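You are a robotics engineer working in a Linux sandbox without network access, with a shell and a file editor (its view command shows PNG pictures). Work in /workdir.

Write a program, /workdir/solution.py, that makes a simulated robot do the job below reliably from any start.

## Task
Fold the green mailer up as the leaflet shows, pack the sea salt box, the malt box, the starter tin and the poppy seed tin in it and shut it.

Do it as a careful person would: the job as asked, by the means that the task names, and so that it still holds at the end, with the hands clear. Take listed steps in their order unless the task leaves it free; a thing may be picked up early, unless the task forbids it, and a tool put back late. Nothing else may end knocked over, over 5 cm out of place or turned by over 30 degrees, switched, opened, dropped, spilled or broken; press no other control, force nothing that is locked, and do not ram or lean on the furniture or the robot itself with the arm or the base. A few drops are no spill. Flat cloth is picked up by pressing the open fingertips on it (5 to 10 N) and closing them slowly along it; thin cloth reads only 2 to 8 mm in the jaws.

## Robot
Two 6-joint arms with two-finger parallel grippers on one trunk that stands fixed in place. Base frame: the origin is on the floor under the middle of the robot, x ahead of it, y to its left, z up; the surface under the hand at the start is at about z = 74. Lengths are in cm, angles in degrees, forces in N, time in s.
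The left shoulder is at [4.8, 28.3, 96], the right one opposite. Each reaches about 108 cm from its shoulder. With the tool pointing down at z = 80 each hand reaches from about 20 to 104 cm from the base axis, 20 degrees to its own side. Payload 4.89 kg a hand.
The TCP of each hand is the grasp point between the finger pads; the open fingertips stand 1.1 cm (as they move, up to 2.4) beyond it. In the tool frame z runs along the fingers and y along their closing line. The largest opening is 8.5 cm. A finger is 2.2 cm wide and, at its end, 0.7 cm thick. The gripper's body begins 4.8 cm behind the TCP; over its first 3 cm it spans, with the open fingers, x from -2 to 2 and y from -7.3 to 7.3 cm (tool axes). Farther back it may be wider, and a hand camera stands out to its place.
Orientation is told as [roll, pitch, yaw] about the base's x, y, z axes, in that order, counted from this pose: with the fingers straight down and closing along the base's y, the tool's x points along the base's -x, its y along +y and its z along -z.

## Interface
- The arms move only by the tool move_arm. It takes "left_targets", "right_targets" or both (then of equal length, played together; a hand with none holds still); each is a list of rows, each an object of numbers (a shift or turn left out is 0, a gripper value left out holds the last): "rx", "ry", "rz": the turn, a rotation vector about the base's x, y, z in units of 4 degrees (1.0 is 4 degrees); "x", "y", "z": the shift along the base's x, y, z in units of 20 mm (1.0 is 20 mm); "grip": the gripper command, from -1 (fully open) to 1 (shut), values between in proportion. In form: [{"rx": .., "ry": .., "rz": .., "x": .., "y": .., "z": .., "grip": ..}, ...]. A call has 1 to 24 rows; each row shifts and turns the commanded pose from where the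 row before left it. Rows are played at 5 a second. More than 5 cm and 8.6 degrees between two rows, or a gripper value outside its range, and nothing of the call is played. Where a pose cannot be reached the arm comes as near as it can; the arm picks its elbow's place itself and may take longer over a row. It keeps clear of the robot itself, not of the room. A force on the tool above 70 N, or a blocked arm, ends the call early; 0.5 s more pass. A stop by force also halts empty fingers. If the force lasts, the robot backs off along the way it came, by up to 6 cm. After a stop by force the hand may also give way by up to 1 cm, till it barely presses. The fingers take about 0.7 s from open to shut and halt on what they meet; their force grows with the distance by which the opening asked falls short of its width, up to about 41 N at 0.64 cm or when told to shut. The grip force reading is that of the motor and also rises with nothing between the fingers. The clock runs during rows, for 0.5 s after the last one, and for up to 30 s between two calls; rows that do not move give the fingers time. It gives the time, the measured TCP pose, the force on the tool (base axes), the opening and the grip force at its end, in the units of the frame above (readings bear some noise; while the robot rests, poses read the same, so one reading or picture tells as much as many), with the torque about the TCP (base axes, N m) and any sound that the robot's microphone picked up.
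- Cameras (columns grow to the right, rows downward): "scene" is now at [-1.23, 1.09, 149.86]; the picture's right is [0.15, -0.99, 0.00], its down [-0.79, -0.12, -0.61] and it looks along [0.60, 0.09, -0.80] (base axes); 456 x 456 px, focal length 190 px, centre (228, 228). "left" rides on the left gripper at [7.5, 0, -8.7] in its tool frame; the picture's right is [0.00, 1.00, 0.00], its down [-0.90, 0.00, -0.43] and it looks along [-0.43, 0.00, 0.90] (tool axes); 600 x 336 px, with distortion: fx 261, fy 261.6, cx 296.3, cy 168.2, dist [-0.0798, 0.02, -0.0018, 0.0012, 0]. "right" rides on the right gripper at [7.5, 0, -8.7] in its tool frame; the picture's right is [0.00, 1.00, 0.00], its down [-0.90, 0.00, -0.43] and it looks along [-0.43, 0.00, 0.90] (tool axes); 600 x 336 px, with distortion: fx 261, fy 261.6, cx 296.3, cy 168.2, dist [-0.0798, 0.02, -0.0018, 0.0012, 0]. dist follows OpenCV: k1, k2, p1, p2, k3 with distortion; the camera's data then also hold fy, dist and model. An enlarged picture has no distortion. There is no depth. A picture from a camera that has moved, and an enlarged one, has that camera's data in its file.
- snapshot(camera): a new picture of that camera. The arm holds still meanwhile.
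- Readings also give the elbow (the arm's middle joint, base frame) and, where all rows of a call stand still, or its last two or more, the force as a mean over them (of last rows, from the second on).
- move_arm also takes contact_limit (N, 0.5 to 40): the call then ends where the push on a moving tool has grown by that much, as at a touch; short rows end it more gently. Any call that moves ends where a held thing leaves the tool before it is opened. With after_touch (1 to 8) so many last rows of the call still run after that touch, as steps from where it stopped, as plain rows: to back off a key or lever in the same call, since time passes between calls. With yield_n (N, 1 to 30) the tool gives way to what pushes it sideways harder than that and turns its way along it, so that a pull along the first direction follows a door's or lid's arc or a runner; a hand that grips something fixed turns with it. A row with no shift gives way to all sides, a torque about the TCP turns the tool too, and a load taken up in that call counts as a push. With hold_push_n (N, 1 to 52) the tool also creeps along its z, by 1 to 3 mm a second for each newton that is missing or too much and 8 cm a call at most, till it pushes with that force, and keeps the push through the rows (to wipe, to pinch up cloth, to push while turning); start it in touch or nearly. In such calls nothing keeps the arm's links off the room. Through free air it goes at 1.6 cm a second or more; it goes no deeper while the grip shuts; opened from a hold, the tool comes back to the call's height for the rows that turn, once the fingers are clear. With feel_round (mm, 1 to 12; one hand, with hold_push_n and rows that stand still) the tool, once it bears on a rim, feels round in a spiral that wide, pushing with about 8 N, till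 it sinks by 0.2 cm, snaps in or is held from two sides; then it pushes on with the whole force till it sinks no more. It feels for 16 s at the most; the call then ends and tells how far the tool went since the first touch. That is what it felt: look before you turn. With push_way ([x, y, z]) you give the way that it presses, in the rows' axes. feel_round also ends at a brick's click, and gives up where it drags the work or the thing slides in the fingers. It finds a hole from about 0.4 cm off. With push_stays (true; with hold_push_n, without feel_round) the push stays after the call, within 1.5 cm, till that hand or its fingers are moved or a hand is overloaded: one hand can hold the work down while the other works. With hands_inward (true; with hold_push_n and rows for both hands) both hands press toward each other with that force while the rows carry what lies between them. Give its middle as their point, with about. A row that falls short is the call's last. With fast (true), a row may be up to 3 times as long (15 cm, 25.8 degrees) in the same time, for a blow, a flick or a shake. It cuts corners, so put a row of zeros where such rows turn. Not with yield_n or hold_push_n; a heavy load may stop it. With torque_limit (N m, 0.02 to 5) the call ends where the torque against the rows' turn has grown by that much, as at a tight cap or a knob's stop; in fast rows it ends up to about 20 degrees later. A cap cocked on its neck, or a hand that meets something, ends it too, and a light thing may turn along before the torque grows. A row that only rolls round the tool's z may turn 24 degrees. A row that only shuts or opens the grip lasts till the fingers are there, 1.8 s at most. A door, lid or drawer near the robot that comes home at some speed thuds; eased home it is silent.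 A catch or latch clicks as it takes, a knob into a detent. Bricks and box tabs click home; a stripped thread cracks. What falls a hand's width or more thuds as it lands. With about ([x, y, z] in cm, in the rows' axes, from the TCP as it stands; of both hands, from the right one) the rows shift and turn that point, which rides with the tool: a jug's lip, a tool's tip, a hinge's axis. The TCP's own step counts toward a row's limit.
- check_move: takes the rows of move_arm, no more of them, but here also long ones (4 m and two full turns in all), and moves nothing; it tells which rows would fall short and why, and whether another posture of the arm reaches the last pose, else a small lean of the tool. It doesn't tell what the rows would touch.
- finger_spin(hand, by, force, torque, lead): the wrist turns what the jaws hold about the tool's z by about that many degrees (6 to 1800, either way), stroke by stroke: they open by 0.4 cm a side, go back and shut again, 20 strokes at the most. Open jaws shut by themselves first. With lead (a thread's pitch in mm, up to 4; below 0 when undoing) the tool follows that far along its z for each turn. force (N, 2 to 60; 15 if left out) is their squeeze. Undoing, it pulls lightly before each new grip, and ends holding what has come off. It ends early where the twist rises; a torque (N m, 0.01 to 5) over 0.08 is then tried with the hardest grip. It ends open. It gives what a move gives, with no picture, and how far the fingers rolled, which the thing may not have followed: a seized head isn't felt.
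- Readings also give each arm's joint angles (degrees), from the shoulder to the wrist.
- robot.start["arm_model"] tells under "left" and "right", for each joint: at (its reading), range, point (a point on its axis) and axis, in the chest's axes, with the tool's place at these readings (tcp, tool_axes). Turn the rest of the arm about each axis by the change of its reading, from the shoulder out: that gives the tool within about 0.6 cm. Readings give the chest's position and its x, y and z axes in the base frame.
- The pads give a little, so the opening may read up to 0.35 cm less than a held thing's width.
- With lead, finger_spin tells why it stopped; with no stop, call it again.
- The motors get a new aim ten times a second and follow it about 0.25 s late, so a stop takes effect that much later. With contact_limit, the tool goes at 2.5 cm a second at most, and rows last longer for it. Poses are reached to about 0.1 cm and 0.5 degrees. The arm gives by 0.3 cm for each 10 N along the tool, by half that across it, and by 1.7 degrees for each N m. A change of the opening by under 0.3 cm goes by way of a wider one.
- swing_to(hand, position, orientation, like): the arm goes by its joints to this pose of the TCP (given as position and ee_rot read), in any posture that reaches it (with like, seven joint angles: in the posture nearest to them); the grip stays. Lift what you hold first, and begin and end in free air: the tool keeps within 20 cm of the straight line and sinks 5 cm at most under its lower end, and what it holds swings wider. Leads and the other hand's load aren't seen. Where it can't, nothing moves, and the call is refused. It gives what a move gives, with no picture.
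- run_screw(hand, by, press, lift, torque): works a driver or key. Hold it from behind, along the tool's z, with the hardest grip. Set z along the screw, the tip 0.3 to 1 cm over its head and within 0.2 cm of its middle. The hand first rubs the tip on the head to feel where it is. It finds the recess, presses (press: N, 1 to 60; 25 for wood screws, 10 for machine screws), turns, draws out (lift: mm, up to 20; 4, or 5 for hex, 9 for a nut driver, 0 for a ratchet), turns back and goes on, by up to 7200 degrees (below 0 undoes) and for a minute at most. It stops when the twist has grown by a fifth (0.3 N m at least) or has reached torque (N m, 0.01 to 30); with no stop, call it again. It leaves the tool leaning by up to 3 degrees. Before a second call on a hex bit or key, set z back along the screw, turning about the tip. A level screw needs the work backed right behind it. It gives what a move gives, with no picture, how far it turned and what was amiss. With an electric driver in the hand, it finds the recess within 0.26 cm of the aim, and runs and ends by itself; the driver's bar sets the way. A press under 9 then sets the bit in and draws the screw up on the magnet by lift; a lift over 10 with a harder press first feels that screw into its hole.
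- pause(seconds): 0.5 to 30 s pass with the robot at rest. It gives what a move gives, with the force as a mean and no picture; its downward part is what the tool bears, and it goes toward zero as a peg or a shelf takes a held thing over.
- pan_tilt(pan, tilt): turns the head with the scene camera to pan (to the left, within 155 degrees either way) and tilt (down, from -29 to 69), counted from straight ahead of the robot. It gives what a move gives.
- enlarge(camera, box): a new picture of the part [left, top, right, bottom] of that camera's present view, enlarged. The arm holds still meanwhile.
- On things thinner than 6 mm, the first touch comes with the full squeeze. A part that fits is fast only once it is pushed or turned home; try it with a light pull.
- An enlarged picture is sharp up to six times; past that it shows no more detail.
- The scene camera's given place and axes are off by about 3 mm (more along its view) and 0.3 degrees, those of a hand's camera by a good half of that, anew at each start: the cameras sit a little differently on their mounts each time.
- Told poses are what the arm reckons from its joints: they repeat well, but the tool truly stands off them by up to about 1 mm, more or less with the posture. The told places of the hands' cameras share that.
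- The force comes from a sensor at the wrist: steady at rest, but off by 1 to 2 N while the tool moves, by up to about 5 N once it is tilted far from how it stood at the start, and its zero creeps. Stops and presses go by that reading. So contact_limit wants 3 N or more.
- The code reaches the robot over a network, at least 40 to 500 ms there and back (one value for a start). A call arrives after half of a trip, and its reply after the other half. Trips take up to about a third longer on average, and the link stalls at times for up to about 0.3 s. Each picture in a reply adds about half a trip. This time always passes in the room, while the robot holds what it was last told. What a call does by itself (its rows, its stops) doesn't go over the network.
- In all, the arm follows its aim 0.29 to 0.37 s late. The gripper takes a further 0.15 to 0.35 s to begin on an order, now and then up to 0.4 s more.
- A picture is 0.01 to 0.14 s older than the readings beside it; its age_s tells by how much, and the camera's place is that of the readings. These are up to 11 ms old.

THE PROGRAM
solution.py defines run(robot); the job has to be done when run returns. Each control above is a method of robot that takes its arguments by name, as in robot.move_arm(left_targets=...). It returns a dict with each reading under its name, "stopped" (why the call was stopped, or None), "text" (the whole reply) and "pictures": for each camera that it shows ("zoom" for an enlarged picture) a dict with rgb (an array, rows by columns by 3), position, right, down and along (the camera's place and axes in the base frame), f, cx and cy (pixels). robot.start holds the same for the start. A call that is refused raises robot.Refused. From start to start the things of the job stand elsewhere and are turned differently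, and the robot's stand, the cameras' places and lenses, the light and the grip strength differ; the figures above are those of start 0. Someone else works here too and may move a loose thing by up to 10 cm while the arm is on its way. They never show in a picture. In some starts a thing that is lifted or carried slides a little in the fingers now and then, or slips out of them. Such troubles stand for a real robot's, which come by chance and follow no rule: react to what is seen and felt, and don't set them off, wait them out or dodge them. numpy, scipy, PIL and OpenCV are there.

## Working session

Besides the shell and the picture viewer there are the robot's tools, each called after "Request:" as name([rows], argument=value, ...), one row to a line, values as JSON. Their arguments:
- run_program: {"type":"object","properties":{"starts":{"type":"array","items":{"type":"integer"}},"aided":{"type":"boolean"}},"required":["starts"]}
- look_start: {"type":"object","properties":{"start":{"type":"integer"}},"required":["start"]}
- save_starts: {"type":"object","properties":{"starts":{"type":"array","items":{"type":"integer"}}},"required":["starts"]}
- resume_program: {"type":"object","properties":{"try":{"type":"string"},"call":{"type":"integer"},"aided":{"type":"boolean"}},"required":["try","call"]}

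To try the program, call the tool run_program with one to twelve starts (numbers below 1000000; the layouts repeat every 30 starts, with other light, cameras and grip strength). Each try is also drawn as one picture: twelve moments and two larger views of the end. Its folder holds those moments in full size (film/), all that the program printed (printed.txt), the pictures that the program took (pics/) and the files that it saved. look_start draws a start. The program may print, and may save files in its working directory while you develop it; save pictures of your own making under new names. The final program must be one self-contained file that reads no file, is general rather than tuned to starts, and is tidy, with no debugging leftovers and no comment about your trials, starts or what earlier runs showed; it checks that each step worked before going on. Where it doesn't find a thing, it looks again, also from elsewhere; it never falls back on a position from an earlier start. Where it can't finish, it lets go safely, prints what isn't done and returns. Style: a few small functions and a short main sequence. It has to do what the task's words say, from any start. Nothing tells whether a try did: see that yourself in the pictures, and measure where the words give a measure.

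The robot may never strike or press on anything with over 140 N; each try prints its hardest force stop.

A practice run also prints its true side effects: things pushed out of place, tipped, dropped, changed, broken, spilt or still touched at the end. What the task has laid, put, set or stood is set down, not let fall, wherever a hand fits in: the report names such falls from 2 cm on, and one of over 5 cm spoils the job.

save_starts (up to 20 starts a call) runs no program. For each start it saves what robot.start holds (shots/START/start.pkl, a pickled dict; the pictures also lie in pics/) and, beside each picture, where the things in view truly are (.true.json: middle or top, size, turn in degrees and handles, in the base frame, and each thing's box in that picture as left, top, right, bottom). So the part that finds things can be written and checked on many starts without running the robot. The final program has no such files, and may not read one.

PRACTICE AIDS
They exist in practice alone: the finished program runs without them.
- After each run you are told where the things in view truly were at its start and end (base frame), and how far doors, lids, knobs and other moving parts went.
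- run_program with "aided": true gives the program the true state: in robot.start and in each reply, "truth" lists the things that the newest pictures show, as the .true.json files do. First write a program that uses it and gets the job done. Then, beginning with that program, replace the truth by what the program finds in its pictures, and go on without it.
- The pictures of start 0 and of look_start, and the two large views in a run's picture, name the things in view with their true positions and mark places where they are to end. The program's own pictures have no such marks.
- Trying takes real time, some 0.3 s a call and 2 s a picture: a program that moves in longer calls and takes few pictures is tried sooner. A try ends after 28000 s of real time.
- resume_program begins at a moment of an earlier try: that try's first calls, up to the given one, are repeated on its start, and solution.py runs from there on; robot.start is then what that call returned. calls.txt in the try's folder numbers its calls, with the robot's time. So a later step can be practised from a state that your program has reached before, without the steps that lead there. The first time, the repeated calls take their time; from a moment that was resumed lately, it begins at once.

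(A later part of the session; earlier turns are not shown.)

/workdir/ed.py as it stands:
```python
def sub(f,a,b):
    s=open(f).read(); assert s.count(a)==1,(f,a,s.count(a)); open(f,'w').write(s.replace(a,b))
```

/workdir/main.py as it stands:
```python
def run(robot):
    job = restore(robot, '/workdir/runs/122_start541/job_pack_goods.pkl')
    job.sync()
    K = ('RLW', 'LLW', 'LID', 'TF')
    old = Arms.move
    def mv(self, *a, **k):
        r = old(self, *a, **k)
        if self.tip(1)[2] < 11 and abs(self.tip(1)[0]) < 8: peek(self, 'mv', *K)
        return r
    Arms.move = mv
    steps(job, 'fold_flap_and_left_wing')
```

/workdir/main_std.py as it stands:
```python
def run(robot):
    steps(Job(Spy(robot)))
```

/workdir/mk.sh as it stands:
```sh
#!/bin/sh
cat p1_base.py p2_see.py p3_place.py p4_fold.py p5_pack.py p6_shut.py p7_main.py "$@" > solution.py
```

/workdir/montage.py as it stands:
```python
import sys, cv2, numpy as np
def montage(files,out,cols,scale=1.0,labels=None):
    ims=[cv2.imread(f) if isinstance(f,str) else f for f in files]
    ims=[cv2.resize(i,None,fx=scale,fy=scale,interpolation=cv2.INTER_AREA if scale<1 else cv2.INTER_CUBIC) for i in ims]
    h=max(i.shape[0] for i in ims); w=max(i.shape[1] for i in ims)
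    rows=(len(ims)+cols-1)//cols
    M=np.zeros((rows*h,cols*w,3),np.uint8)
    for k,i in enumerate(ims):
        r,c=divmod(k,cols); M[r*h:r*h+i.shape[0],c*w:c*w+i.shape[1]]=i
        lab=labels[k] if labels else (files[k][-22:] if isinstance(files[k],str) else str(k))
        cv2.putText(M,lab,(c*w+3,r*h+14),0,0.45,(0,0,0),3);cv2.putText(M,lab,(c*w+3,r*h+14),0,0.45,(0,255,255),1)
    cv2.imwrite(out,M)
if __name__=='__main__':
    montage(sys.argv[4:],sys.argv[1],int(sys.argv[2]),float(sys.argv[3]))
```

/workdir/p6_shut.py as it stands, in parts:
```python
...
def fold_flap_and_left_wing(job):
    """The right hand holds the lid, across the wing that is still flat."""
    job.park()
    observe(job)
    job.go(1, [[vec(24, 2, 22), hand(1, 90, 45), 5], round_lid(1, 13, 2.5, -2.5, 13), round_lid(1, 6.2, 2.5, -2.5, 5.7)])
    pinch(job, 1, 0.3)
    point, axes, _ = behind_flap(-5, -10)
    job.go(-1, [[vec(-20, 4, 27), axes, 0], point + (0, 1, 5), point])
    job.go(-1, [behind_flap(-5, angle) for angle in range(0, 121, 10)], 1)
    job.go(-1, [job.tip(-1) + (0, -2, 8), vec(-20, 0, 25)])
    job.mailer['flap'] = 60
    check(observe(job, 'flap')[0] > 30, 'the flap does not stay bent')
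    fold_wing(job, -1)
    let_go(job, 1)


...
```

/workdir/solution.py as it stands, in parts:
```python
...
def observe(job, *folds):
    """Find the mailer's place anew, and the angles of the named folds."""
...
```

Request:
resume_program(try="122_start541", call=277, aided=true)

```text
start 541: the program ran to its end; ended at 687 s after 55 calls; force stops 0; side effects: none; picture: runs/128_start541/film.png
truly, at the start (base frame, cm): green mailer middle [76.0, 1.8, 74.1], turned -56.0 degrees; sea salt box middle [84.5, 37.1, 74.9], turned 141.0 degrees; green mailer inside top [76.4, 2.0, 74.3], turned -56.0 degrees; malt box middle [97.6, -17.8, 74.9], turned 30.0 degrees; starter tin middle [74.8, 37.0, 74.9], turned 115.0 degrees; poppy seed tin middle [76.0, -28.5, 74.9], turned 123.0 degrees; green mailer front wall middle [69.0, -3.0, 74.1], turned to 0.0 degrees (shut 90.0, open 0.0); green mailer right front ear middle [75.5, -12.3, 74.1], turned to -0.0 degrees (shut 90.0, open 0.0); green mailer left front ear middle [62.8, 6.5, 74.1], turned to -0.0 degrees (shut 90.0, open 0.0); green mailer left inner wall middle [65.3, 17.6, 74.1], turned to 0.0 degrees (shut 90.0, open 0.0); green mailer left wall top middle [67.2, 14.8, 74.1], turned to 0.0 degrees (shut 90.0, open 0.0); green mailer right outer wall middle [83.0, -8.5, 74.1], turned to -0.0 degrees (shut 90.0, open 0.0); green mailer left outer wall middle [69.1, 12.0, 74.1], turned to -0.0 degrees (shut 90.0, open 0.0); green mailer right wall top middle [84.8, -11.3, 74.1], turned to 0.0 degrees (shut 90.0, open 0.0); green mailer right inner wall middle [86.7, -14.1, 74.1], turned to 0.0 degrees (shut 90.0, open 0.0); green mailer left back ear middle [76.6, 15.8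, 74.1], turned to 0.0 degrees (shut 90.0, open 0.0)
truly, at the end (base frame, cm): green mailer middle [73.3, 3.4, 74.1], turned -95.0 degrees; green mailer inside top [73.7, 3.4, 74.3], turned -95.0 degrees; malt box middle [73.6, 0.3, 75.2], turned -4.0 degrees; starter tin middle [73.9, 6.4, 77.1], turned 82.0 degrees; poppy seed tin middle [73.6, -0.3, 77.1], turned 124.0 degrees; blue handle middle [70.9, 46.0, 77.0], turned 0.0 degrees; green mailer left wall top middle [74.1, 12.4, 80.3], turned to 82.1 degrees (shut 90.0, open 0.0); green mailer right wall top middle [72.6, -5.6, 80.3], turned to 82.6 degrees (shut 90.0, open 0.0); green mailer right front ear middle [69.2, -5.3, 77.3], turned to 89.5 degrees (shut 90.0, open 0.0); red handle middle [80.9, 45.0, 77.0], turned 0.0 degrees; green mailer left outer wall middle [74.1, 12.7, 77.2], turned to 89.6 degrees (shut 90.0, open 0.0); green mailer right outer wall middle [72.6, -5.9, 77.2], turned to 89.6 degrees (shut 90.0, open 0.0); green mailer left inner wall middle [74.1, 12.0, 77.3], turned to 97.1 degrees (shut 90.0, open 0.0); green mailer left lid wing middle [74.1, 11.6, 77.8], turned to 89.9 degrees (shut 90.0, open 0.0); green mailer right inner wall middle [72.6, -5.2, 77.3], turned to 96.7 degrees (shut 90.0, open 0.0); green mailer right lid wing middle [72.8, -4.7, 77.8], turned to 91.7 degrees (shut 90.0, open 0.0)
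truly, parts that move: green mailer front wall turns from 90 (shut) to 0 (open) degrees: 0 at the start, 0 to 89.3 on the way, 83 at the end; green mailer right front ear turns from 90 (shut) to 0 (open) degrees: -0 at the start, -0 to 89.5 on the way, 89.5 at the end; green mailer left front ear turns from 90 (shut) to 0 (open) degrees: -0 at the start, -0 to -0 on the way, -0 at the end; green mailer left inner wall turns from 90 (shut) to 0 (open) degrees: 0 at the start, 0 to 97.2 on the way, 97.1 at the end; green mailer left wall top turns from 90 (shut) to 0 (open) degrees: 0 at the start, 0 to 82.1 on the way, 82.1 at the end; green mailer right outer wall turns from 90 (shut) to 0 (open) degrees: -0 at the start, -0 to 89.6 on the way, 89.6 at the end; green mailer left outer wall turns from 90 (shut) to 0 (open) degrees: -0 at the start, -0 to 89.6 on the way, 89.6 at the end; green mailer right wall top turns from 90 (shut) to 0 (open) degrees: 0 at the start, 0 to 82.6 on the way, 82.6 at the end
ALL DONE err [0.10 0.17] -0.2 | BW=91 FW=83 LIW=97 LLW=90 LOW=90 LWT=82 LID=91 RFE=90 RIW=97 RLW=92 ROW=90 RWT=83 TF=88 sea [-3.0 0.4 1.2] malt[3.0 0.4 1.2] star[-3.1 0.2 3.1] popp[3.6 0.5 3.1]
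```

```bash
cd /workdir; cut -c1-220 runs/128_start541/log.txt; python3 montage.py m.png 5 0.75 $(ls runs/128_start541/pics/*_zoom.png | sort | tail -15)
```

```text
564s #2 observe [71.7 3.2 -91.7] e[0.1 0.1]-1
571s #4 pinch w0.33 g19
583s #8 observe [72.3 3.2 -92.1] e[0.1 0.1]-0 flap=45/57
596s #13 observe [72.3 3.2 -91.8] e[0.1 0.1]0 LW=91/90
601s #15 SAVED fold_flap_and_left_wing
605s #17 observe [72.3 3.2 -91.6] e[0.1 0.1]0
615s #20 pinch w0.28 g19
   stop: stopped in row 19 (right hand): the held thing left the tool
632s #27 observe [72.7 3.3 -92.1] e[0.1 0.3]-0 RW=87/87
632s #27 SAVED fold_right_wing
640s #30 mv [-0.2 0.5 0.1] 0 bw113.1 LLW=90.0 LID=47.5 RLW=155.3 TF=32.3 l[0.9 -4.0 13.5] F[-3 -2 5] w0.3 r[6.3 1.3 9.5] F[4 7 1] w1.4 2
644s #32 mv [-0.2 0.5 0.1] 0 bw113.1 LLW=90.0 LID=47.1 RLW=155.0 TF=44.0 l[1.0 -3.8 13.3] F[2 1 -1] w3.0 r[6.2 1.3 9.5] F[3 5 3] w1.4 2
645s #34 mv [-0.2 0.5 0.1] 0 bw113.1 LLW=90.0 LID=47.2 RLW=154.9 TF=44.0 l[-2.0 -10.1 14.4] F[2 2 -1] w3.0 r[6.2 1.3 9.5] F[3 5 3] w1.4 2
650s #36 mv [-0.2 0.5 0.1] 0 bw113.1 LLW=90.0 LID=47.2 RLW=154.8 TF=44.0 l[4.5 -5.6 14.5] F[0 -0 -0] w0.0 r[6.2 1.3 9.5] F[2 4 3] w1.4 2
653s #38 mv [-0.2 0.8 0.1] -1 bw113.3 LLW=90.0 LID=48.4 RLW=154.5 TF=113.8 l[4.5 -3.7 10.3] F[-0 -6 3] w0.0 r[6.2 1.4 9.5] F[2 8 1] w1.4 2
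656s #40 mv [-0.1 1.1 0.1] -2 bw120.6 LLW=90.0 LID=64.5 RLW=154.8 TF=112.5 l[4.5 -4.5 7.6] F[0 -4 2] w0.0 r[6.3 0.6 8.1] F[3 8 2] w1.4 2
660s #42 mv [-0.2 1.0 0.1] -2 bw120.5 LLW=89.9 LID=64.1 RLW=154.5 TF=98.8 l[-1.0 -1.2 10.8] F[-0 0 -0] w0.0 r[6.3 0.6 8.2] F[2 4 2] w1.4 2
661s #44 mv [-0.2 1.0 0.2] -2 bw120.5 LLW=89.9 LID=63.2 RLW=149.0 TF=98.7 l[-1.0 -1.2 10.8] F[-1 0 1] w0.0 r[6.3 0.6 8.2] F[4 5 3] w1.8 2
676s #50 observe [73.5 3.3 -95.2] e[0.1 0.2]-0
683s #54 lid_gap -0.30 err [0.10 0.17] -0.2 | BW=91 FW=83 LIW=97 LLW=90 LOW=90 LWT=82 LID=91 RFE=90 RIW=97 RLW=92 ROW=90 RWT=83 TF=88
687s #55 SAVED shut_lid
ALL DONE err [0.10 0.17] -0.2 | BW=91 FW=83 LIW=97 LLW=90 LOW=90 LWT=82 LID=91 RFE=90 RIW=97 RLW=92 ROW=90 RWT=83 TF=88 sea [-3.0 0.4 1.2] malt[3.0 0.4 1.2] star[-3.1 0.2 3.1] popp[3.6 0.5 3.1]
```

View /workdir/m.png

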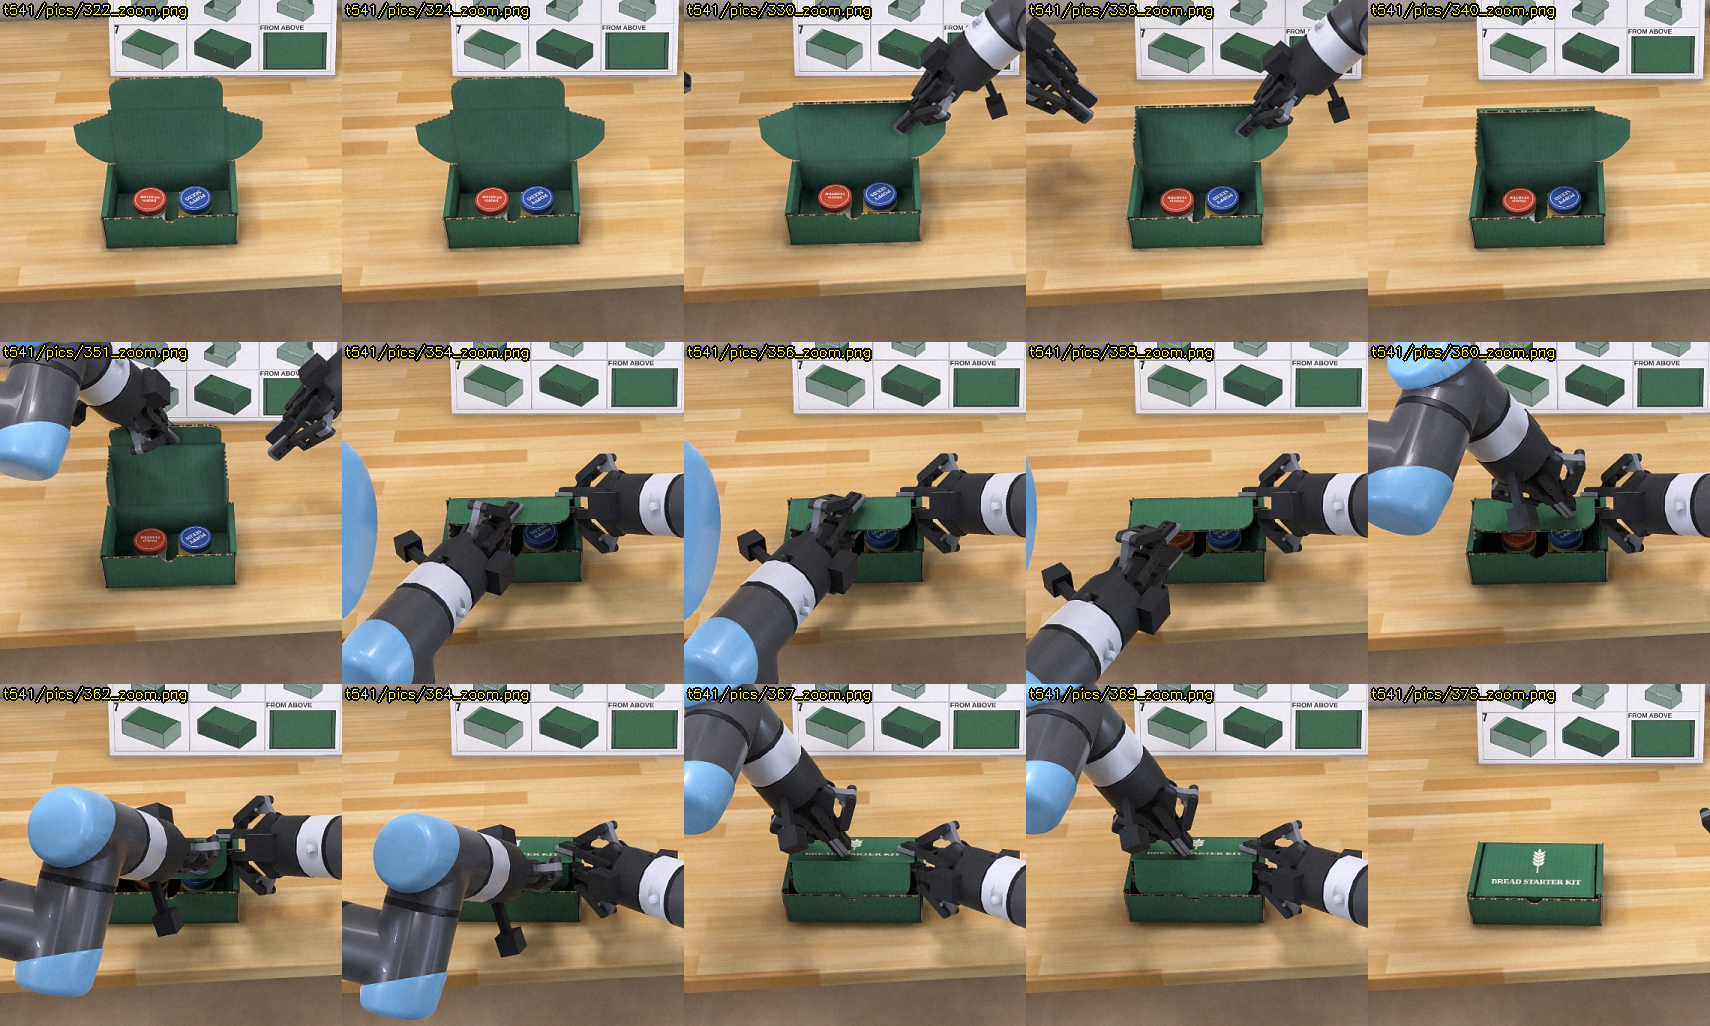

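```bash
cd /workdir; python3 - <<'E'
from ed import sub
sub('p6_shut.py',"observe(job, 'flap')[0] > 30","observe(job, 'flap')[0] > 25")
E
cp main_std.py main.py; ./mk.sh pdev.py main.py; python3 -m py_compile solution.py
```

```text
(no output)
```

Request:
run_program(starts=[709,716,723,730,737,744,751,758,765,772,779,786], aided=true)

```text
start 709: the program ran to its end; ended at 631 s after 307 calls; force stops 0; side effects: none; picture: runs/129_start709/film.png
truly, at the start (base frame, cm): green mailer middle [72.4, 3.3, 74.1], turned -94.0 degrees; sea salt box middle [83.5, 29.2, 74.9], turned 42.0 degrees; green mailer inside top [72.8, 3.3, 74.3], turned -94.0 degrees; malt box middle [65.0, -24.7, 74.9], turned -3.0 degrees; starter tin middle [75.7, 32.9, 74.9], turned 174.0 degrees; poppy seed tin middle [87.2, -34.1, 74.9], turned -67.0 degrees; blue handle middle [70.9, 46.0, 77.0], turned 0.0 degrees; green mailer right inner wall middle [71.1, -15.7, 74.1], turned to 0.0 degrees (shut 90.0, open 0.0); green mailer left inner wall middle [73.7, 22.4, 74.1], turned to 0.0 degrees (shut 90.0, open 0.0); green mailer left wall top middle [73.5, 19.1, 74.1], turned to 0.0 degrees (shut 90.0, open 0.0); green mailer right wall top middle [71.3, -12.4, 74.1], turned to 0.0 degrees (shut 90.0, open 0.0); green mailer left front ear middle [64.9, 15.3, 74.1], turned to -0.0 degrees (shut 90.0, open 0.0); red handle middle [80.9, 45.0, 77.0], turned 0.0 degrees; green mailer left outer wall middle [73.3, 15.7, 74.1], turned to -0.0 degrees (shut 90.0, open 0.0); green mailer right outer wall middle [71.5, -9.0, 74.1], turned to -0.0 degrees (shut 90.0, open 0.0); green mailer right front ear middle [63.3, -7.4, 74.1], turned to -0.0 degrees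 (shut 90.0, open 0.0)
truly, at the end (base frame, cm): green mailer middle [74.1, 2.1, 74.1], turned -96.0 degrees; sea salt box middle [74.5, 5.0, 75.2], turned -6.0 degrees; green mailer inside top [74.5, 2.1, 74.3], turned -96.0 degrees; malt box middle [74.2, -0.6, 75.2], turned -6.0 degrees; starter tin middle [74.6, 5.5, 77.1], turned 172.0 degrees; poppy seed tin middle [74.1, -1.1, 77.1], turned -68.0 degrees; blue handle middle [70.9, 46.0, 77.0], turned 0.0 degrees; green mailer right wall top middle [73.1, -6.8, 80.3], turned to 83.4 degrees (shut 90.0, open 0.0); green mailer left wall top middle [75.1, 11.1, 80.3], turned to 84.0 degrees (shut 90.0, open 0.0); green mailer right front ear middle [69.7, -6.4, 77.3], turned to 89.6 degrees (shut 90.0, open 0.0); green mailer left front ear middle [71.7, 11.5, 77.3], turned to 89.6 degrees (shut 90.0, open 0.0); red handle middle [80.9, 45.0, 77.0], turned 0.0 degrees; green mailer right outer wall middle [73.0, -7.1, 77.2], turned to 89.6 degrees (shut 90.0, open 0.0); green mailer left outer wall middle [75.1, 11.4, 77.2], turned to 89.6 degrees (shut 90.0, open 0.0); green mailer right inner wall middle [73.1, -6.4, 77.3], turned to 95.9 degrees (shut 90.0, open 0.0); green mailer left inner wall middle [75.0, 10.7, 77.3], turned to 95.3 degrees (shut 90.0, open 0.0)
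truly, parts that move: green mailer right inner wall turns from 90 (shut) to 0 (open) degrees: 0 at the start, 0 to 108.9 on the way, 95.9 at the end; green mailer left inner wall turns from 90 (shut) to 0 (open) degrees: 0 at the start, 0 to 108.6 on the way, 95.3 at the end; green mailer left wall top turns from 90 (shut) to 0 (open) degrees: 0 at the start, 0 to 98.9 on the way, 84 at the end; green mailer right wall top turns from 90 (shut) to 0 (open) degrees: 0 at the start, -0.6 to 98.6 on the way, 83.4 at the end; green mailer left front ear turns from 90 (shut) to 0 (open) degrees: -0 at the start, -0 to 166 on the way, 89.6 at the end; green mailer left outer wall turns from 90 (shut) to 0 (open) degrees: -0 at the start, -0 to 90.3 on the way, 89.6 at the end; green mailer right outer wall turns from 90 (shut) to 0 (open) degrees: -0 at the start, -0 to 90.2 on the way, 89.6 at the end; green mailer right front ear turns from 90 (shut) to 0 (open) degrees: -0 at the start, -0 to 167.7 on the way, 89.6 at the end
ALL DONE err [-0.19 -0.00] -0.8 | BW=91 FW=83 LBE=90 LFE=90 LIW=95 LLW=89 LOW=90 LWT=84 LID=91 RBE=90 RFE=90 RIW=96 RLW=95 ROW=90 RWT=83 TF=88 sea [-2.7 0.1 1.2] malt[2.9 0.4 1.2] star[-3.2 0.1 3.1] popp[3.4 0.4 3.1]

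start 716: the program ran to its end; ended at 840 s after 363 calls; force stops 0; side effects: none; picture: runs/129_start716/film.png
truly, at the start (base frame, cm): green mailer middle [76.0, -4.7, 74.1], turned -45.0 degrees; sea salt box middle [72.7, 16.8, 74.9], turned 142.0 degrees; green mailer inside top [76.3, -4.5, 74.3], turned -45.0 degrees; malt box middle [68.8, -30.6, 74.9], turned -175.0 degrees; starter tin middle [67.4, 43.4, 74.9], turned -42.0 degrees; poppy seed tin middle [81.5, -35.3, 74.9], turned -63.0 degrees; green mailer left inner wall middle [62.5, 8.7, 74.1], turned to 0.0 degrees (shut 90.0, open 0.0); green mailer left wall top middle [64.8, 6.4, 74.1], turned to -0.0 degrees (shut 90.0, open 0.0); green mailer left outer wall middle [67.2, 4.0, 74.1], turned to -0.0 degrees (shut 90.0, open 0.0); green mailer left back ear middle [73.8, 9.2, 74.1], turned to 0.0 degrees (shut 90.0, open 0.0); green mailer front wall middle [70.1, -10.7, 74.1], turned to 0.0 degrees (shut 90.0, open 0.0); green mailer left front ear middle [62.1, -2.6, 74.1], turned to -0.0 degrees (shut 90.0, open 0.0); green mailer left lid wing middle [80.5, 14.5, 74.1], turned to 0.0 degrees (shut 90.0, open 0.0); green mailer right front ear middle [78.2, -18.7, 74.1], turned to -0.0 degrees (shut 90.0, open 0.0); green mailer back wall middle [82.0, 1.3, 74.1], turned to -0.0 degrees (shut 90.0, open 0.0)
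truly, at the end (base frame, cm): green mailer middle [74.3, -0.5, 74.1], turned -95.0 degrees; sea salt box middle [74.6, 2.5, 75.2], turned 174.0 degrees; green mailer inside top [74.7, -0.6, 74.3], turned -95.0 degrees; malt box middle [74.2, -3.6, 75.2], turned 176.0 degrees; starter tin middle [74.6, 2.9, 77.1], turned -72.0 degrees; poppy seed tin middle [74.1, -4.1, 77.1], turned -67.0 degrees; green mailer left wall top middle [75.0, 8.5, 80.3], turned to 83.1 degrees (shut 90.0, open 0.0); green mailer right wall top middle [73.5, -9.5, 80.3], turned to 83.0 degrees (shut 90.0, open 0.0); green mailer left front ear middle [71.7, 8.7, 77.3], turned to 89.5 degrees (shut 90.0, open 0.0); green mailer right front ear middle [70.1, -9.2, 77.3], turned to 89.5 degrees (shut 90.0, open 0.0); green mailer left outer wall middle [75.1, 8.8, 77.2], turned to 89.6 degrees (shut 90.0, open 0.0); green mailer right outer wall middle [73.4, -9.8, 77.2], turned to 89.6 degrees (shut 90.0, open 0.0); green mailer left inner wall middle [75.0, 8.1, 77.3], turned to 96.2 degrees (shut 90.0, open 0.0); green mailer right inner wall middle [73.5, -9.1, 77.3], turned to 96.2 degrees (shut 90.0, open 0.0); green mailer left lid wing middle [75.1, 7.6, 77.8], turned to 90.7 degrees (shut 90.0, open 0.0); green mailer right lid wing middle [73.7, -8.6, 77.8], turned to 92.8 degrees (shut 90.0, open 0.0)
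truly, parts that move: green mailer left inner wall turns from 90 (shut) to 0 (open) degrees: 0 at the start, 0 to 109 on the way, 96.2 at the end; green mailer left wall top turns from 90 (shut) to 0 (open) degrees: -0 at the start, -0.5 to 99.2 on the way, 83.1 at the end; green mailer left outer wall turns from 90 (shut) to 0 (open) degrees: -0 at the start, -0 to 90.4 on the way, 89.6 at the end; green mailer left back ear turns from 90 (shut) to 0 (open) degrees: 0 at the start, -53.1 to 156.6 on the way, 89.5 at the end; green mailer front wall turns from 90 (shut) to 0 (open) degrees: 0 at the start, -2.7 to 90.3 on the way, 83.1 at the end; green mailer left front ear turns from 90 (shut) to 0 (open) degrees: -0 at the start, -0 to 168 on the way, 89.5 at the end; green mailer left lid wing turns from 90 (shut) to 0 (open) degrees: 0 at the start, 0 to 168.5 on the way, 90.7 at the end; green mailer right front ear turns from 90 (shut) to 0 (open) degrees: -0 at the start, -0 to 167.2 on the way, 89.5 at the end
664s #300 TROUBLE fold_flap_and_left_wing the flap does not stay bent l[-20.0 -0.9 25.1] F[0 -0 0] w0.0 r[6.1 5.9 11.9] F[-2 2 -1] w0.3
697s #312 TROUBLE fold_flap_and_left_wing the flap does not stay bent l[-20.0 -0.7 24.9] F[0 -0 1] w0.0 r[6.1 5.9 11.9] F[-1 2 -1] w0.3
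ALL DONE err [-0.00 -0.02] -0.2 | BW=91 FW=83 LBE=90 LFE=90 LIW=96 LLW=91 LOW=90 LWT=83 LID=92 RBE=90 RFE=90 RIW=96 RLW=93 ROW=90 RWT=83 TF=88 sea [-3.0 0.1 1.2] malt[3.1 0.2 1.2] star[-3.4 0.0 3.1] popp[3.6 0.2 3.1]

start 723: the program ran to its end; ended at 821 s after 387 calls; force stops 0; side effects: none; picture: runs/129_start723/film.png
truly, at the start (base frame, cm): green mailer middle [84.8, 6.6, 74.1], turned 107.0 degrees; sea salt box middle [81.3, 36.2, 74.9], turned -132.0 degrees; green mailer inside top [84.4, 6.4, 74.3], turned 107.0 degrees; malt box middle [81.0, -30.3, 74.9], turned -109.0 degrees; starter tin middle [99.5, 38.4, 74.9], turned 44.0 degrees; poppy seed tin middle [80.5, -20.4, 74.9], turned -87.0 degrees; green mailer left lid wing middle [71.8, -8.3, 74.1], turned to 0.0 degrees (shut 90.0, open 0.0); green mailer right lid wing middle [65.7, 11.7, 74.1], turned to 0.0 degrees (shut 90.0, open 0.0); green mailer right back ear middle [73.6, 15.0, 74.1], turned to 0.0 degrees (shut 90.0, open 0.0); green mailer right inner wall middle [79.3, 24.8, 74.1], turned to 0.0 degrees (shut 90.0, open 0.0); green mailer left back ear middle [80.2, -6.7, 74.1], turned to 0.0 degrees (shut 90.0, open 0.0); green mailer tuck flap middle [61.2, -0.6, 74.1], turned to -0.0 degrees (shut 90.0, open 0.0); green mailer right wall top middle [80.2, 21.7, 74.1], turned to 0.0 degrees (shut 90.0, open 0.0); green mailer lid middle [68.8, 1.7, 74.1], turned to -0.0 degrees (shut 90.0, open 0.0); green mailer right outer wall middle [81.2, 18.4, 74.1], turned to -0.0 degrees (shut 90.0, open 0.0); blue handle middle [75.9, 51.0, 77.0], turned 0.0 degrees
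truly, at the end (base frame, cm): green mailer middle [78.1, 0.1, 74.1], turned -90.0 degrees; sea salt box middle [78.5, 2.8, 75.2], turned -180.0 degrees; green mailer inside top [78.5, 0.1, 74.3], turned -90.0 degrees; malt box middle [78.4, -2.8, 75.2], turned -179.0 degrees; starter tin middle [78.3, 3.6, 77.1], turned 46.0 degrees; poppy seed tin middle [78.3, -3.3, 77.1], turned -81.0 degrees; green mailer right lid wing middle [84.0, -10.4, 85.5], turned to -0.1 degrees (shut 90.0, open 0.0); green mailer tuck flap middle [82.0, 0.1, 92.1], turned to 61.7 degrees (shut 90.0, open 0.0); green mailer lid middle [84.0, 0.0, 85.5], turned to -1.2 degrees (shut 90.0, open 0.0); green mailer right wall top middle [78.1, -9.0, 80.3], turned to 85.3 degrees (shut 90.0, open 0.0); green mailer right outer wall middle [78.1, -9.3, 77.2], turned to 89.5 degrees (shut 90.0, open 0.0); green mailer right inner wall middle [78.1, -8.6, 77.3], turned to 94.0 degrees (shut 90.0, open 0.0); green mailer right front ear middle [75.0, -8.9, 77.1], turned to 89.5 degrees (shut 90.0, open 0.0); green mailer back wall middle [83.6, 0.0, 77.2], turned to 87.9 degrees (shut 90.0, open 0.0); green mailer left lid wing middle [84.1, 10.5, 85.5], turned to 0.0 degrees (shut 90.0, open 0.0); green mailer front wall middle [72.6, 0.1, 77.2], turned to 89.0 degrees (shut 90.0, open 0.0)
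truly, parts that move: green mailer left lid wing turns from 90 (shut) to 0 (open) degrees: 0 at the start, 0 to 0 on the way, 0 at the end; green mailer right lid wing turns from 90 (shut) to 0 (open) degrees: 0 at the start, -0.2 to 6.2 on the way, -0.1 at the end; green mailer right back ear turns from 90 (shut) to 0 (open) degrees: 0 at the start, -69.7 to 159 on the way, 89.5 at the end; green mailer right inner wall turns from 90 (shut) to 0 (open) degrees: 0 at the start, 0 to 99.7 on the way, 94 at the end; green mailer left back ear turns from 90 (shut) to 0 (open) degrees: 0 at the start, -69.7 to 158.8 on the way, 89.5 at the end; green mailer tuck flap turns from 90 (shut) to 0 (open) degrees: -0 at the start, -0 to 113.5 on the way, 61.7 at the end; green mailer right wall top turns from 90 (shut) to 0 (open) degrees: 0 at the start, -0.6 to 98.8 on the way, 85.3 at the end; green mailer lid turns from 90 (shut) to 0 (open) degrees: -0 at the start, -2.9 to 7.1 on the way, -1.2 at the end
750s #359 TROUBLE fold_flap_and_left_wing the flap does not stay bent l[-20.0 -0.5 25.0] F[-0 0 0] w0.0 r[6.2 6.0 11.9] F[2 2 -1] w0.3
781s #371 TROUBLE fold_flap_and_left_wing the flap does not stay bent l[-20.0 -0.4 25.1] F[1 0 0] w0.0 r[6.2 6.1 12.0] F[2 2 0] w0.3
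813s #383 TROUBLE fold_flap_and_left_wing the flap does not stay bent l[-20.0 -0.4 25.0] F[1 0 0] w0.0 r[6.2 6.0 11.9] F[2 2 -1] w0.3

start 730: the program ran to its end; ended at 729 s after 348 calls; force stops 0; side effects: none; picture: runs/129_start730/film.png
truly, at the start (base frame, cm): green mailer middle [85.6, 6.6, 74.1], turned 125.0 degrees; sea salt box middle [93.9, 28.1, 74.9], turned 15.0 degrees; green mailer inside top [85.3, 6.4, 74.3], turned 125.0 degrees; malt box middle [96.2, -38.6, 74.9], turned -29.0 degrees; starter tin middle [76.7, 33.5, 74.9], turned -53.0 degrees; poppy seed tin middle [82.2, -42.7, 74.9], turned -77.0 degrees; green mailer left lid wing middle [78.0, -11.6, 74.1], turned to 0.0 degrees (shut 90.0, open 0.0); green mailer right inner wall middle [74.5, 22.2, 74.1], turned to 0.0 degrees (shut 90.0, open 0.0); green mailer tuck flap middle [65.5, -7.7, 74.1], turned to -0.0 degrees (shut 90.0, open 0.0); green mailer right wall top middle [76.5, 19.5, 74.1], turned to 0.0 degrees (shut 90.0, open 0.0); blue handle middle [75.9, 41.0, 77.0], turned 0.0 degrees; green mailer right back ear middle [72.2, 11.0, 74.1], turned to 0.0 degrees (shut 90.0, open 0.0); green mailer right outer wall middle [78.4, 16.7, 74.1], turned to -0.0 degrees (shut 90.0, open 0.0); green mailer right lid wing middle [65.9, 5.4, 74.1], turned to 0.0 degrees (shut 90.0, open 0.0); green mailer lid middle [72.0, -3.1, 74.1], turned to -0.0 degrees (shut 90.0, open 0.0); green mailer left back ear middle [85.4, -7.5, 74.1], turned to 0.0 degrees (shut 90.0, open 0.0)
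truly, at the end (base frame, cm): green mailer middle [78.6, -1.6, 74.1], turned -93.0 degrees; sea salt box middle [78.4, 1.3, 75.2], turned -2.0 degrees; green mailer inside top [79.0, -1.6, 74.3], turned -93.0 degrees; malt box middle [78.7, -4.6, 75.2], turned -1.0 degrees; starter tin middle [78.5, 1.7, 77.1], turned -125.0 degrees; blue handle middle [75.9, 41.0, 77.0], turned 0.0 degrees; green mailer right wall top middle [78.1, -10.6, 80.3], turned to 80.3 degrees (shut 90.0, open 0.0); green mailer left wall top middle [79.1, 7.4, 80.3], turned to 82.4 degrees (shut 90.0, open 0.0); green mailer right front ear middle [74.7, -10.4, 77.3], turned to 89.4 degrees (shut 90.0, open 0.0); green mailer left front ear middle [75.7, 7.5, 77.3], turned to 89.7 degrees (shut 90.0, open 0.0); green mailer right outer wall middle [78.1, -11.0, 77.2], turned to 89.6 degrees (shut 90.0, open 0.0); green mailer left outer wall middle [79.1, 7.7, 77.2], turned to 89.6 degrees (shut 90.0, open 0.0); red handle middle [85.9, 40.0, 77.0], turned 0.0 degrees; green mailer right inner wall middle [78.1, -10.3, 77.4], turned to 98.9 degrees (shut 90.0, open 0.0); green mailer left inner wall middle [79.1, 7.0, 77.3], turned to 96.9 degrees (shut 90.0, open 0.0); green mailer left lid wing middle [79.2, 6.5, 77.8], turned to 92.2 degrees (shut 90.0, open 0.0)
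truly, parts that move: green mailer left lid wing turns from 90 (shut) to 0 (open) degrees: 0 at the start, 0 to 172 on the way, 92.2 at the end; green mailer right inner wall turns from 90 (shut) to 0 (open) degrees: 0 at the start, 0 to 107.7 on the way, 98.9 at the end; green mailer tuck flap turns from 90 (shut) to 0 (open) degrees: -0 at the start, -0 to 112.6 on the way, 87.8 at the end; green mailer right wall top turns from 90 (shut) to 0 (open) degrees: 0 at the start, 0 to 80.3 on the way, 80.3 at the end; green mailer right back ear turns from 90 (shut) to 0 (open) degrees: 0 at the start, -64.7 to 158.8 on the way, 89.5 at the end; green mailer right outer wall turns from 90 (shut) to 0 (open) degrees: -0 at the start, -0.5 to 90.3 on the way, 89.6 at the end; green mailer right lid wing turns from 90 (shut) to 0 (open) degrees: 0 at the start, -0.9 to 162.6 on the way, 93.2 at the end; green mailer lid turns from 90 (shut) to 0 (open) degrees: -0 at the start, -5.3 to 91.5 on the way, 91.5 at the end
ALL DONE err [-0.05 -0.03] -0.0 | BW=91 FW=83 LBE=90 LFE=90 LIW=97 LLW=92 LOW=90 LWT=82 LID=92 RBE=90 RFE=89 RIW=99 RLW=93 ROW=90 RWT=80 TF=88 sea [-2.8 -0.3 1.2] malt[3.0 0.3 1.2] star[-3.2 -0.2 3.1] popp[3.5 0.3 3.1]

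start 737: the program ran to its end; ended at 770 s after 333 calls; force stops 0; side effects: none; picture: runs/129_start737/film.png
truly, at the start (base frame, cm): green mailer middle [72.4, -7.9, 74.1], turned -62.0 degrees; sea salt box middle [84.9, 20.6, 74.9], turned 119.0 degrees; green mailer inside top [72.7, -7.7, 74.3], turned -62.0 degrees; malt box middle [98.4, -26.7, 74.9], turned -133.0 degrees; starter tin middle [73.3, 24.3, 74.9], turned -1.0 degrees; poppy seed tin middle [74.2, -36.5, 74.9], turned -15.0 degrees; green mailer left inner wall middle [63.5, 9.0, 74.1], turned to 0.0 degrees (shut 90.0, open 0.0); green mailer right front ear middle [70.3, -21.8, 74.1], turned to -0.0 degrees (shut 90.0, open 0.0); green mailer left wall top middle [65.0, 6.1, 74.1], turned to 0.0 degrees (shut 90.0, open 0.0); green mailer front wall middle [64.9, -11.8, 74.1], turned to 0.0 degrees (shut 90.0, open 0.0); green mailer left outer wall middle [66.6, 3.1, 74.1], turned to -0.0 degrees (shut 90.0, open 0.0); green mailer left front ear middle [59.7, -1.7, 74.1], turned to -0.0 degrees (shut 90.0, open 0.0); green mailer right outer wall middle [78.1, -18.9, 74.1], turned to -0.0 degrees (shut 90.0, open 0.0); green mailer left back ear middle [74.4, 6.1, 74.1], turned to 0.0 degrees (shut 90.0, open 0.0); green mailer right wall top middle [79.7, -21.9, 74.1], turned to 0.0 degrees (shut 90.0, open 0.0); green mailer right inner wall middle [81.3, -24.8, 74.1], turned to 0.0 degrees (shut 90.0, open 0.0)
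truly, at the end (base frame, cm): green mailer middle [74.4, -6.2, 74.1], turned -91.0 degrees; sea salt box middle [74.7, -2.8, 75.2], turned 177.0 degrees; green mailer inside top [74.8, -6.2, 74.3], turned -91.0 degrees; malt box middle [74.5, -9.1, 75.2], turned 180.0 degrees; starter tin middle [74.7, -2.6, 77.1], turned -12.0 degrees; blue handle middle [70.9, 36.0, 77.0], turned 0.0 degrees; green mailer left wall top middle [74.6, 2.9, 80.3], turned to 83.1 degrees (shut 90.0, open 0.0); green mailer right wall top middle [74.1, -15.2, 80.3], turned to 81.9 degrees (shut 90.0, open 0.0); green mailer left front ear middle [71.2, 2.9, 77.3], turned to 89.6 degrees (shut 90.0, open 0.0); green mailer right front ear middle [70.7, -15.1, 77.3], turned to 89.4 degrees (shut 90.0, open 0.0); green mailer left outer wall middle [74.6, 3.2, 77.2], turned to 89.6 degrees (shut 90.0, open 0.0); green mailer right outer wall middle [74.1, -15.5, 77.2], turned to 89.6 degrees (shut 90.0, open 0.0); red handle middle [80.9, 35.0, 77.0], turned 0.0 degrees; green mailer left inner wall middle [74.6, 2.5, 77.3], turned to 96.2 degrees (shut 90.0, open 0.0); green mailer left lid wing middle [74.7, 2.1, 77.8], turned to 89.0 degrees (shut 90.0, open 0.0); green mailer right inner wall middle [74.1, -14.8, 77.3], turned to 97.3 degrees (shut 90.0, open 0.0)
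truly, parts that move: green mailer left inner wall turns from 90 (shut) to 0 (open) degrees: 0 at the start, 0 to 109.8 on the way, 96.2 at the end; green mailer right front ear turns from 90 (shut) to 0 (open) degrees: -0 at the start, -0 to 166.1 on the way, 89.4 at the end; green mailer left wall top turns from 90 (shut) to 0 (open) degrees: 0 at the start, -0.6 to 99.2 on the way, 83.1 at the end; green mailer front wall turns from 90 (shut) to 0 (open) degrees: 0 at the start, -2.9 to 89.7 on the way, 83 at the end; green mailer left outer wall turns from 90 (shut) to 0 (open) degrees: -0 at the start, -0 to 90.3 on the way, 89.6 at the end; green mailer left front ear turns from 90 (shut) to 0 (open) degrees: -0 at the start, -0 to 168.2 on the way, 89.6 at the end; green mailer right outer wall turns from 90 (shut) to 0 (open) degrees: -0 at the start, -0 to 90 on the way, 89.6 at the end; green mailer left back ear turns from 90 (shut) to 0 (open) degrees: 0 at the start, -54.2 to 157.9 on the way, 89.5 at the end
627s #283 TROUBLE fold_flap_and_left_wing the flap does not stay bent l[-20.0 -0.7 25.0] F[1 3 -1] w0.0 r[6.2 5.8 11.9] F[1 0 0] w0.3
ALL DONE err [0.05 -0.04] -0.6 | BW=91 FW=83 LBE=90 LFE=90 LIW=96 LLW=89 LOW=90 LWT=83 LID=91 RBE=90 RFE=89 RIW=97 RLW=93 ROW=90 RWT=82 TF=88 sea [-3.5 0.2 1.2] malt[2.9 0.2 1.2] star[-3.7 0.2 3.1] popp[3.5 0.5 3.1]

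start 744: the program ran to its end; ended at 692 s after 368 calls; force stops 0; side effects: none; picture: runs/129_start744/film.png
truly, at the start (base frame, cm): green mailer middle [87.2, 2.8, 74.1], turned 71.0 degrees; sea salt box middle [87.1, 32.6, 74.9], turned 88.0 degrees; green mailer inside top [86.8, 2.9, 74.3], turned 71.0 degrees; malt box middle [74.9, -23.4, 74.9], turned -82.0 degrees; starter tin middle [70.0, 31.5, 74.9], turned 13.0 degrees; poppy seed tin middle [88.7, -35.2, 74.9], turned 128.0 degrees; blue handle middle [75.9, 41.0, 77.0], turned 0.0 degrees; red handle middle [85.9, 40.0, 77.0], turned 0.0 degrees; yellow handle middle [74.9, 49.5, 77.0], turned 0.0 degrees; green handle middle [84.9, 48.5, 77.0], turned 0.0 degrees; green mailer right lid wing middle [74.8, 18.3, 74.1], turned to 0.0 degrees (shut 90.0, open 0.0); carrying post middle [96.4, 46.0, 80.8], turned -90.0 degrees; green mailer right back ear middle [83.1, 16.3, 74.1], turned to 0.0 degrees (shut 90.0, open 0.0); green mailer tuck flap middle [63.9, 11.0, 74.1], turned to -0.0 degrees (shut 90.0, open 0.0); green mailer right inner wall middle [93.6, 20.8, 74.1], turned to 0.0 degrees (shut 90.0, open 0.0); green mailer lid middle [71.4, 8.4, 74.1], turned to -0.0 degrees (shut 90.0, open 0.0)
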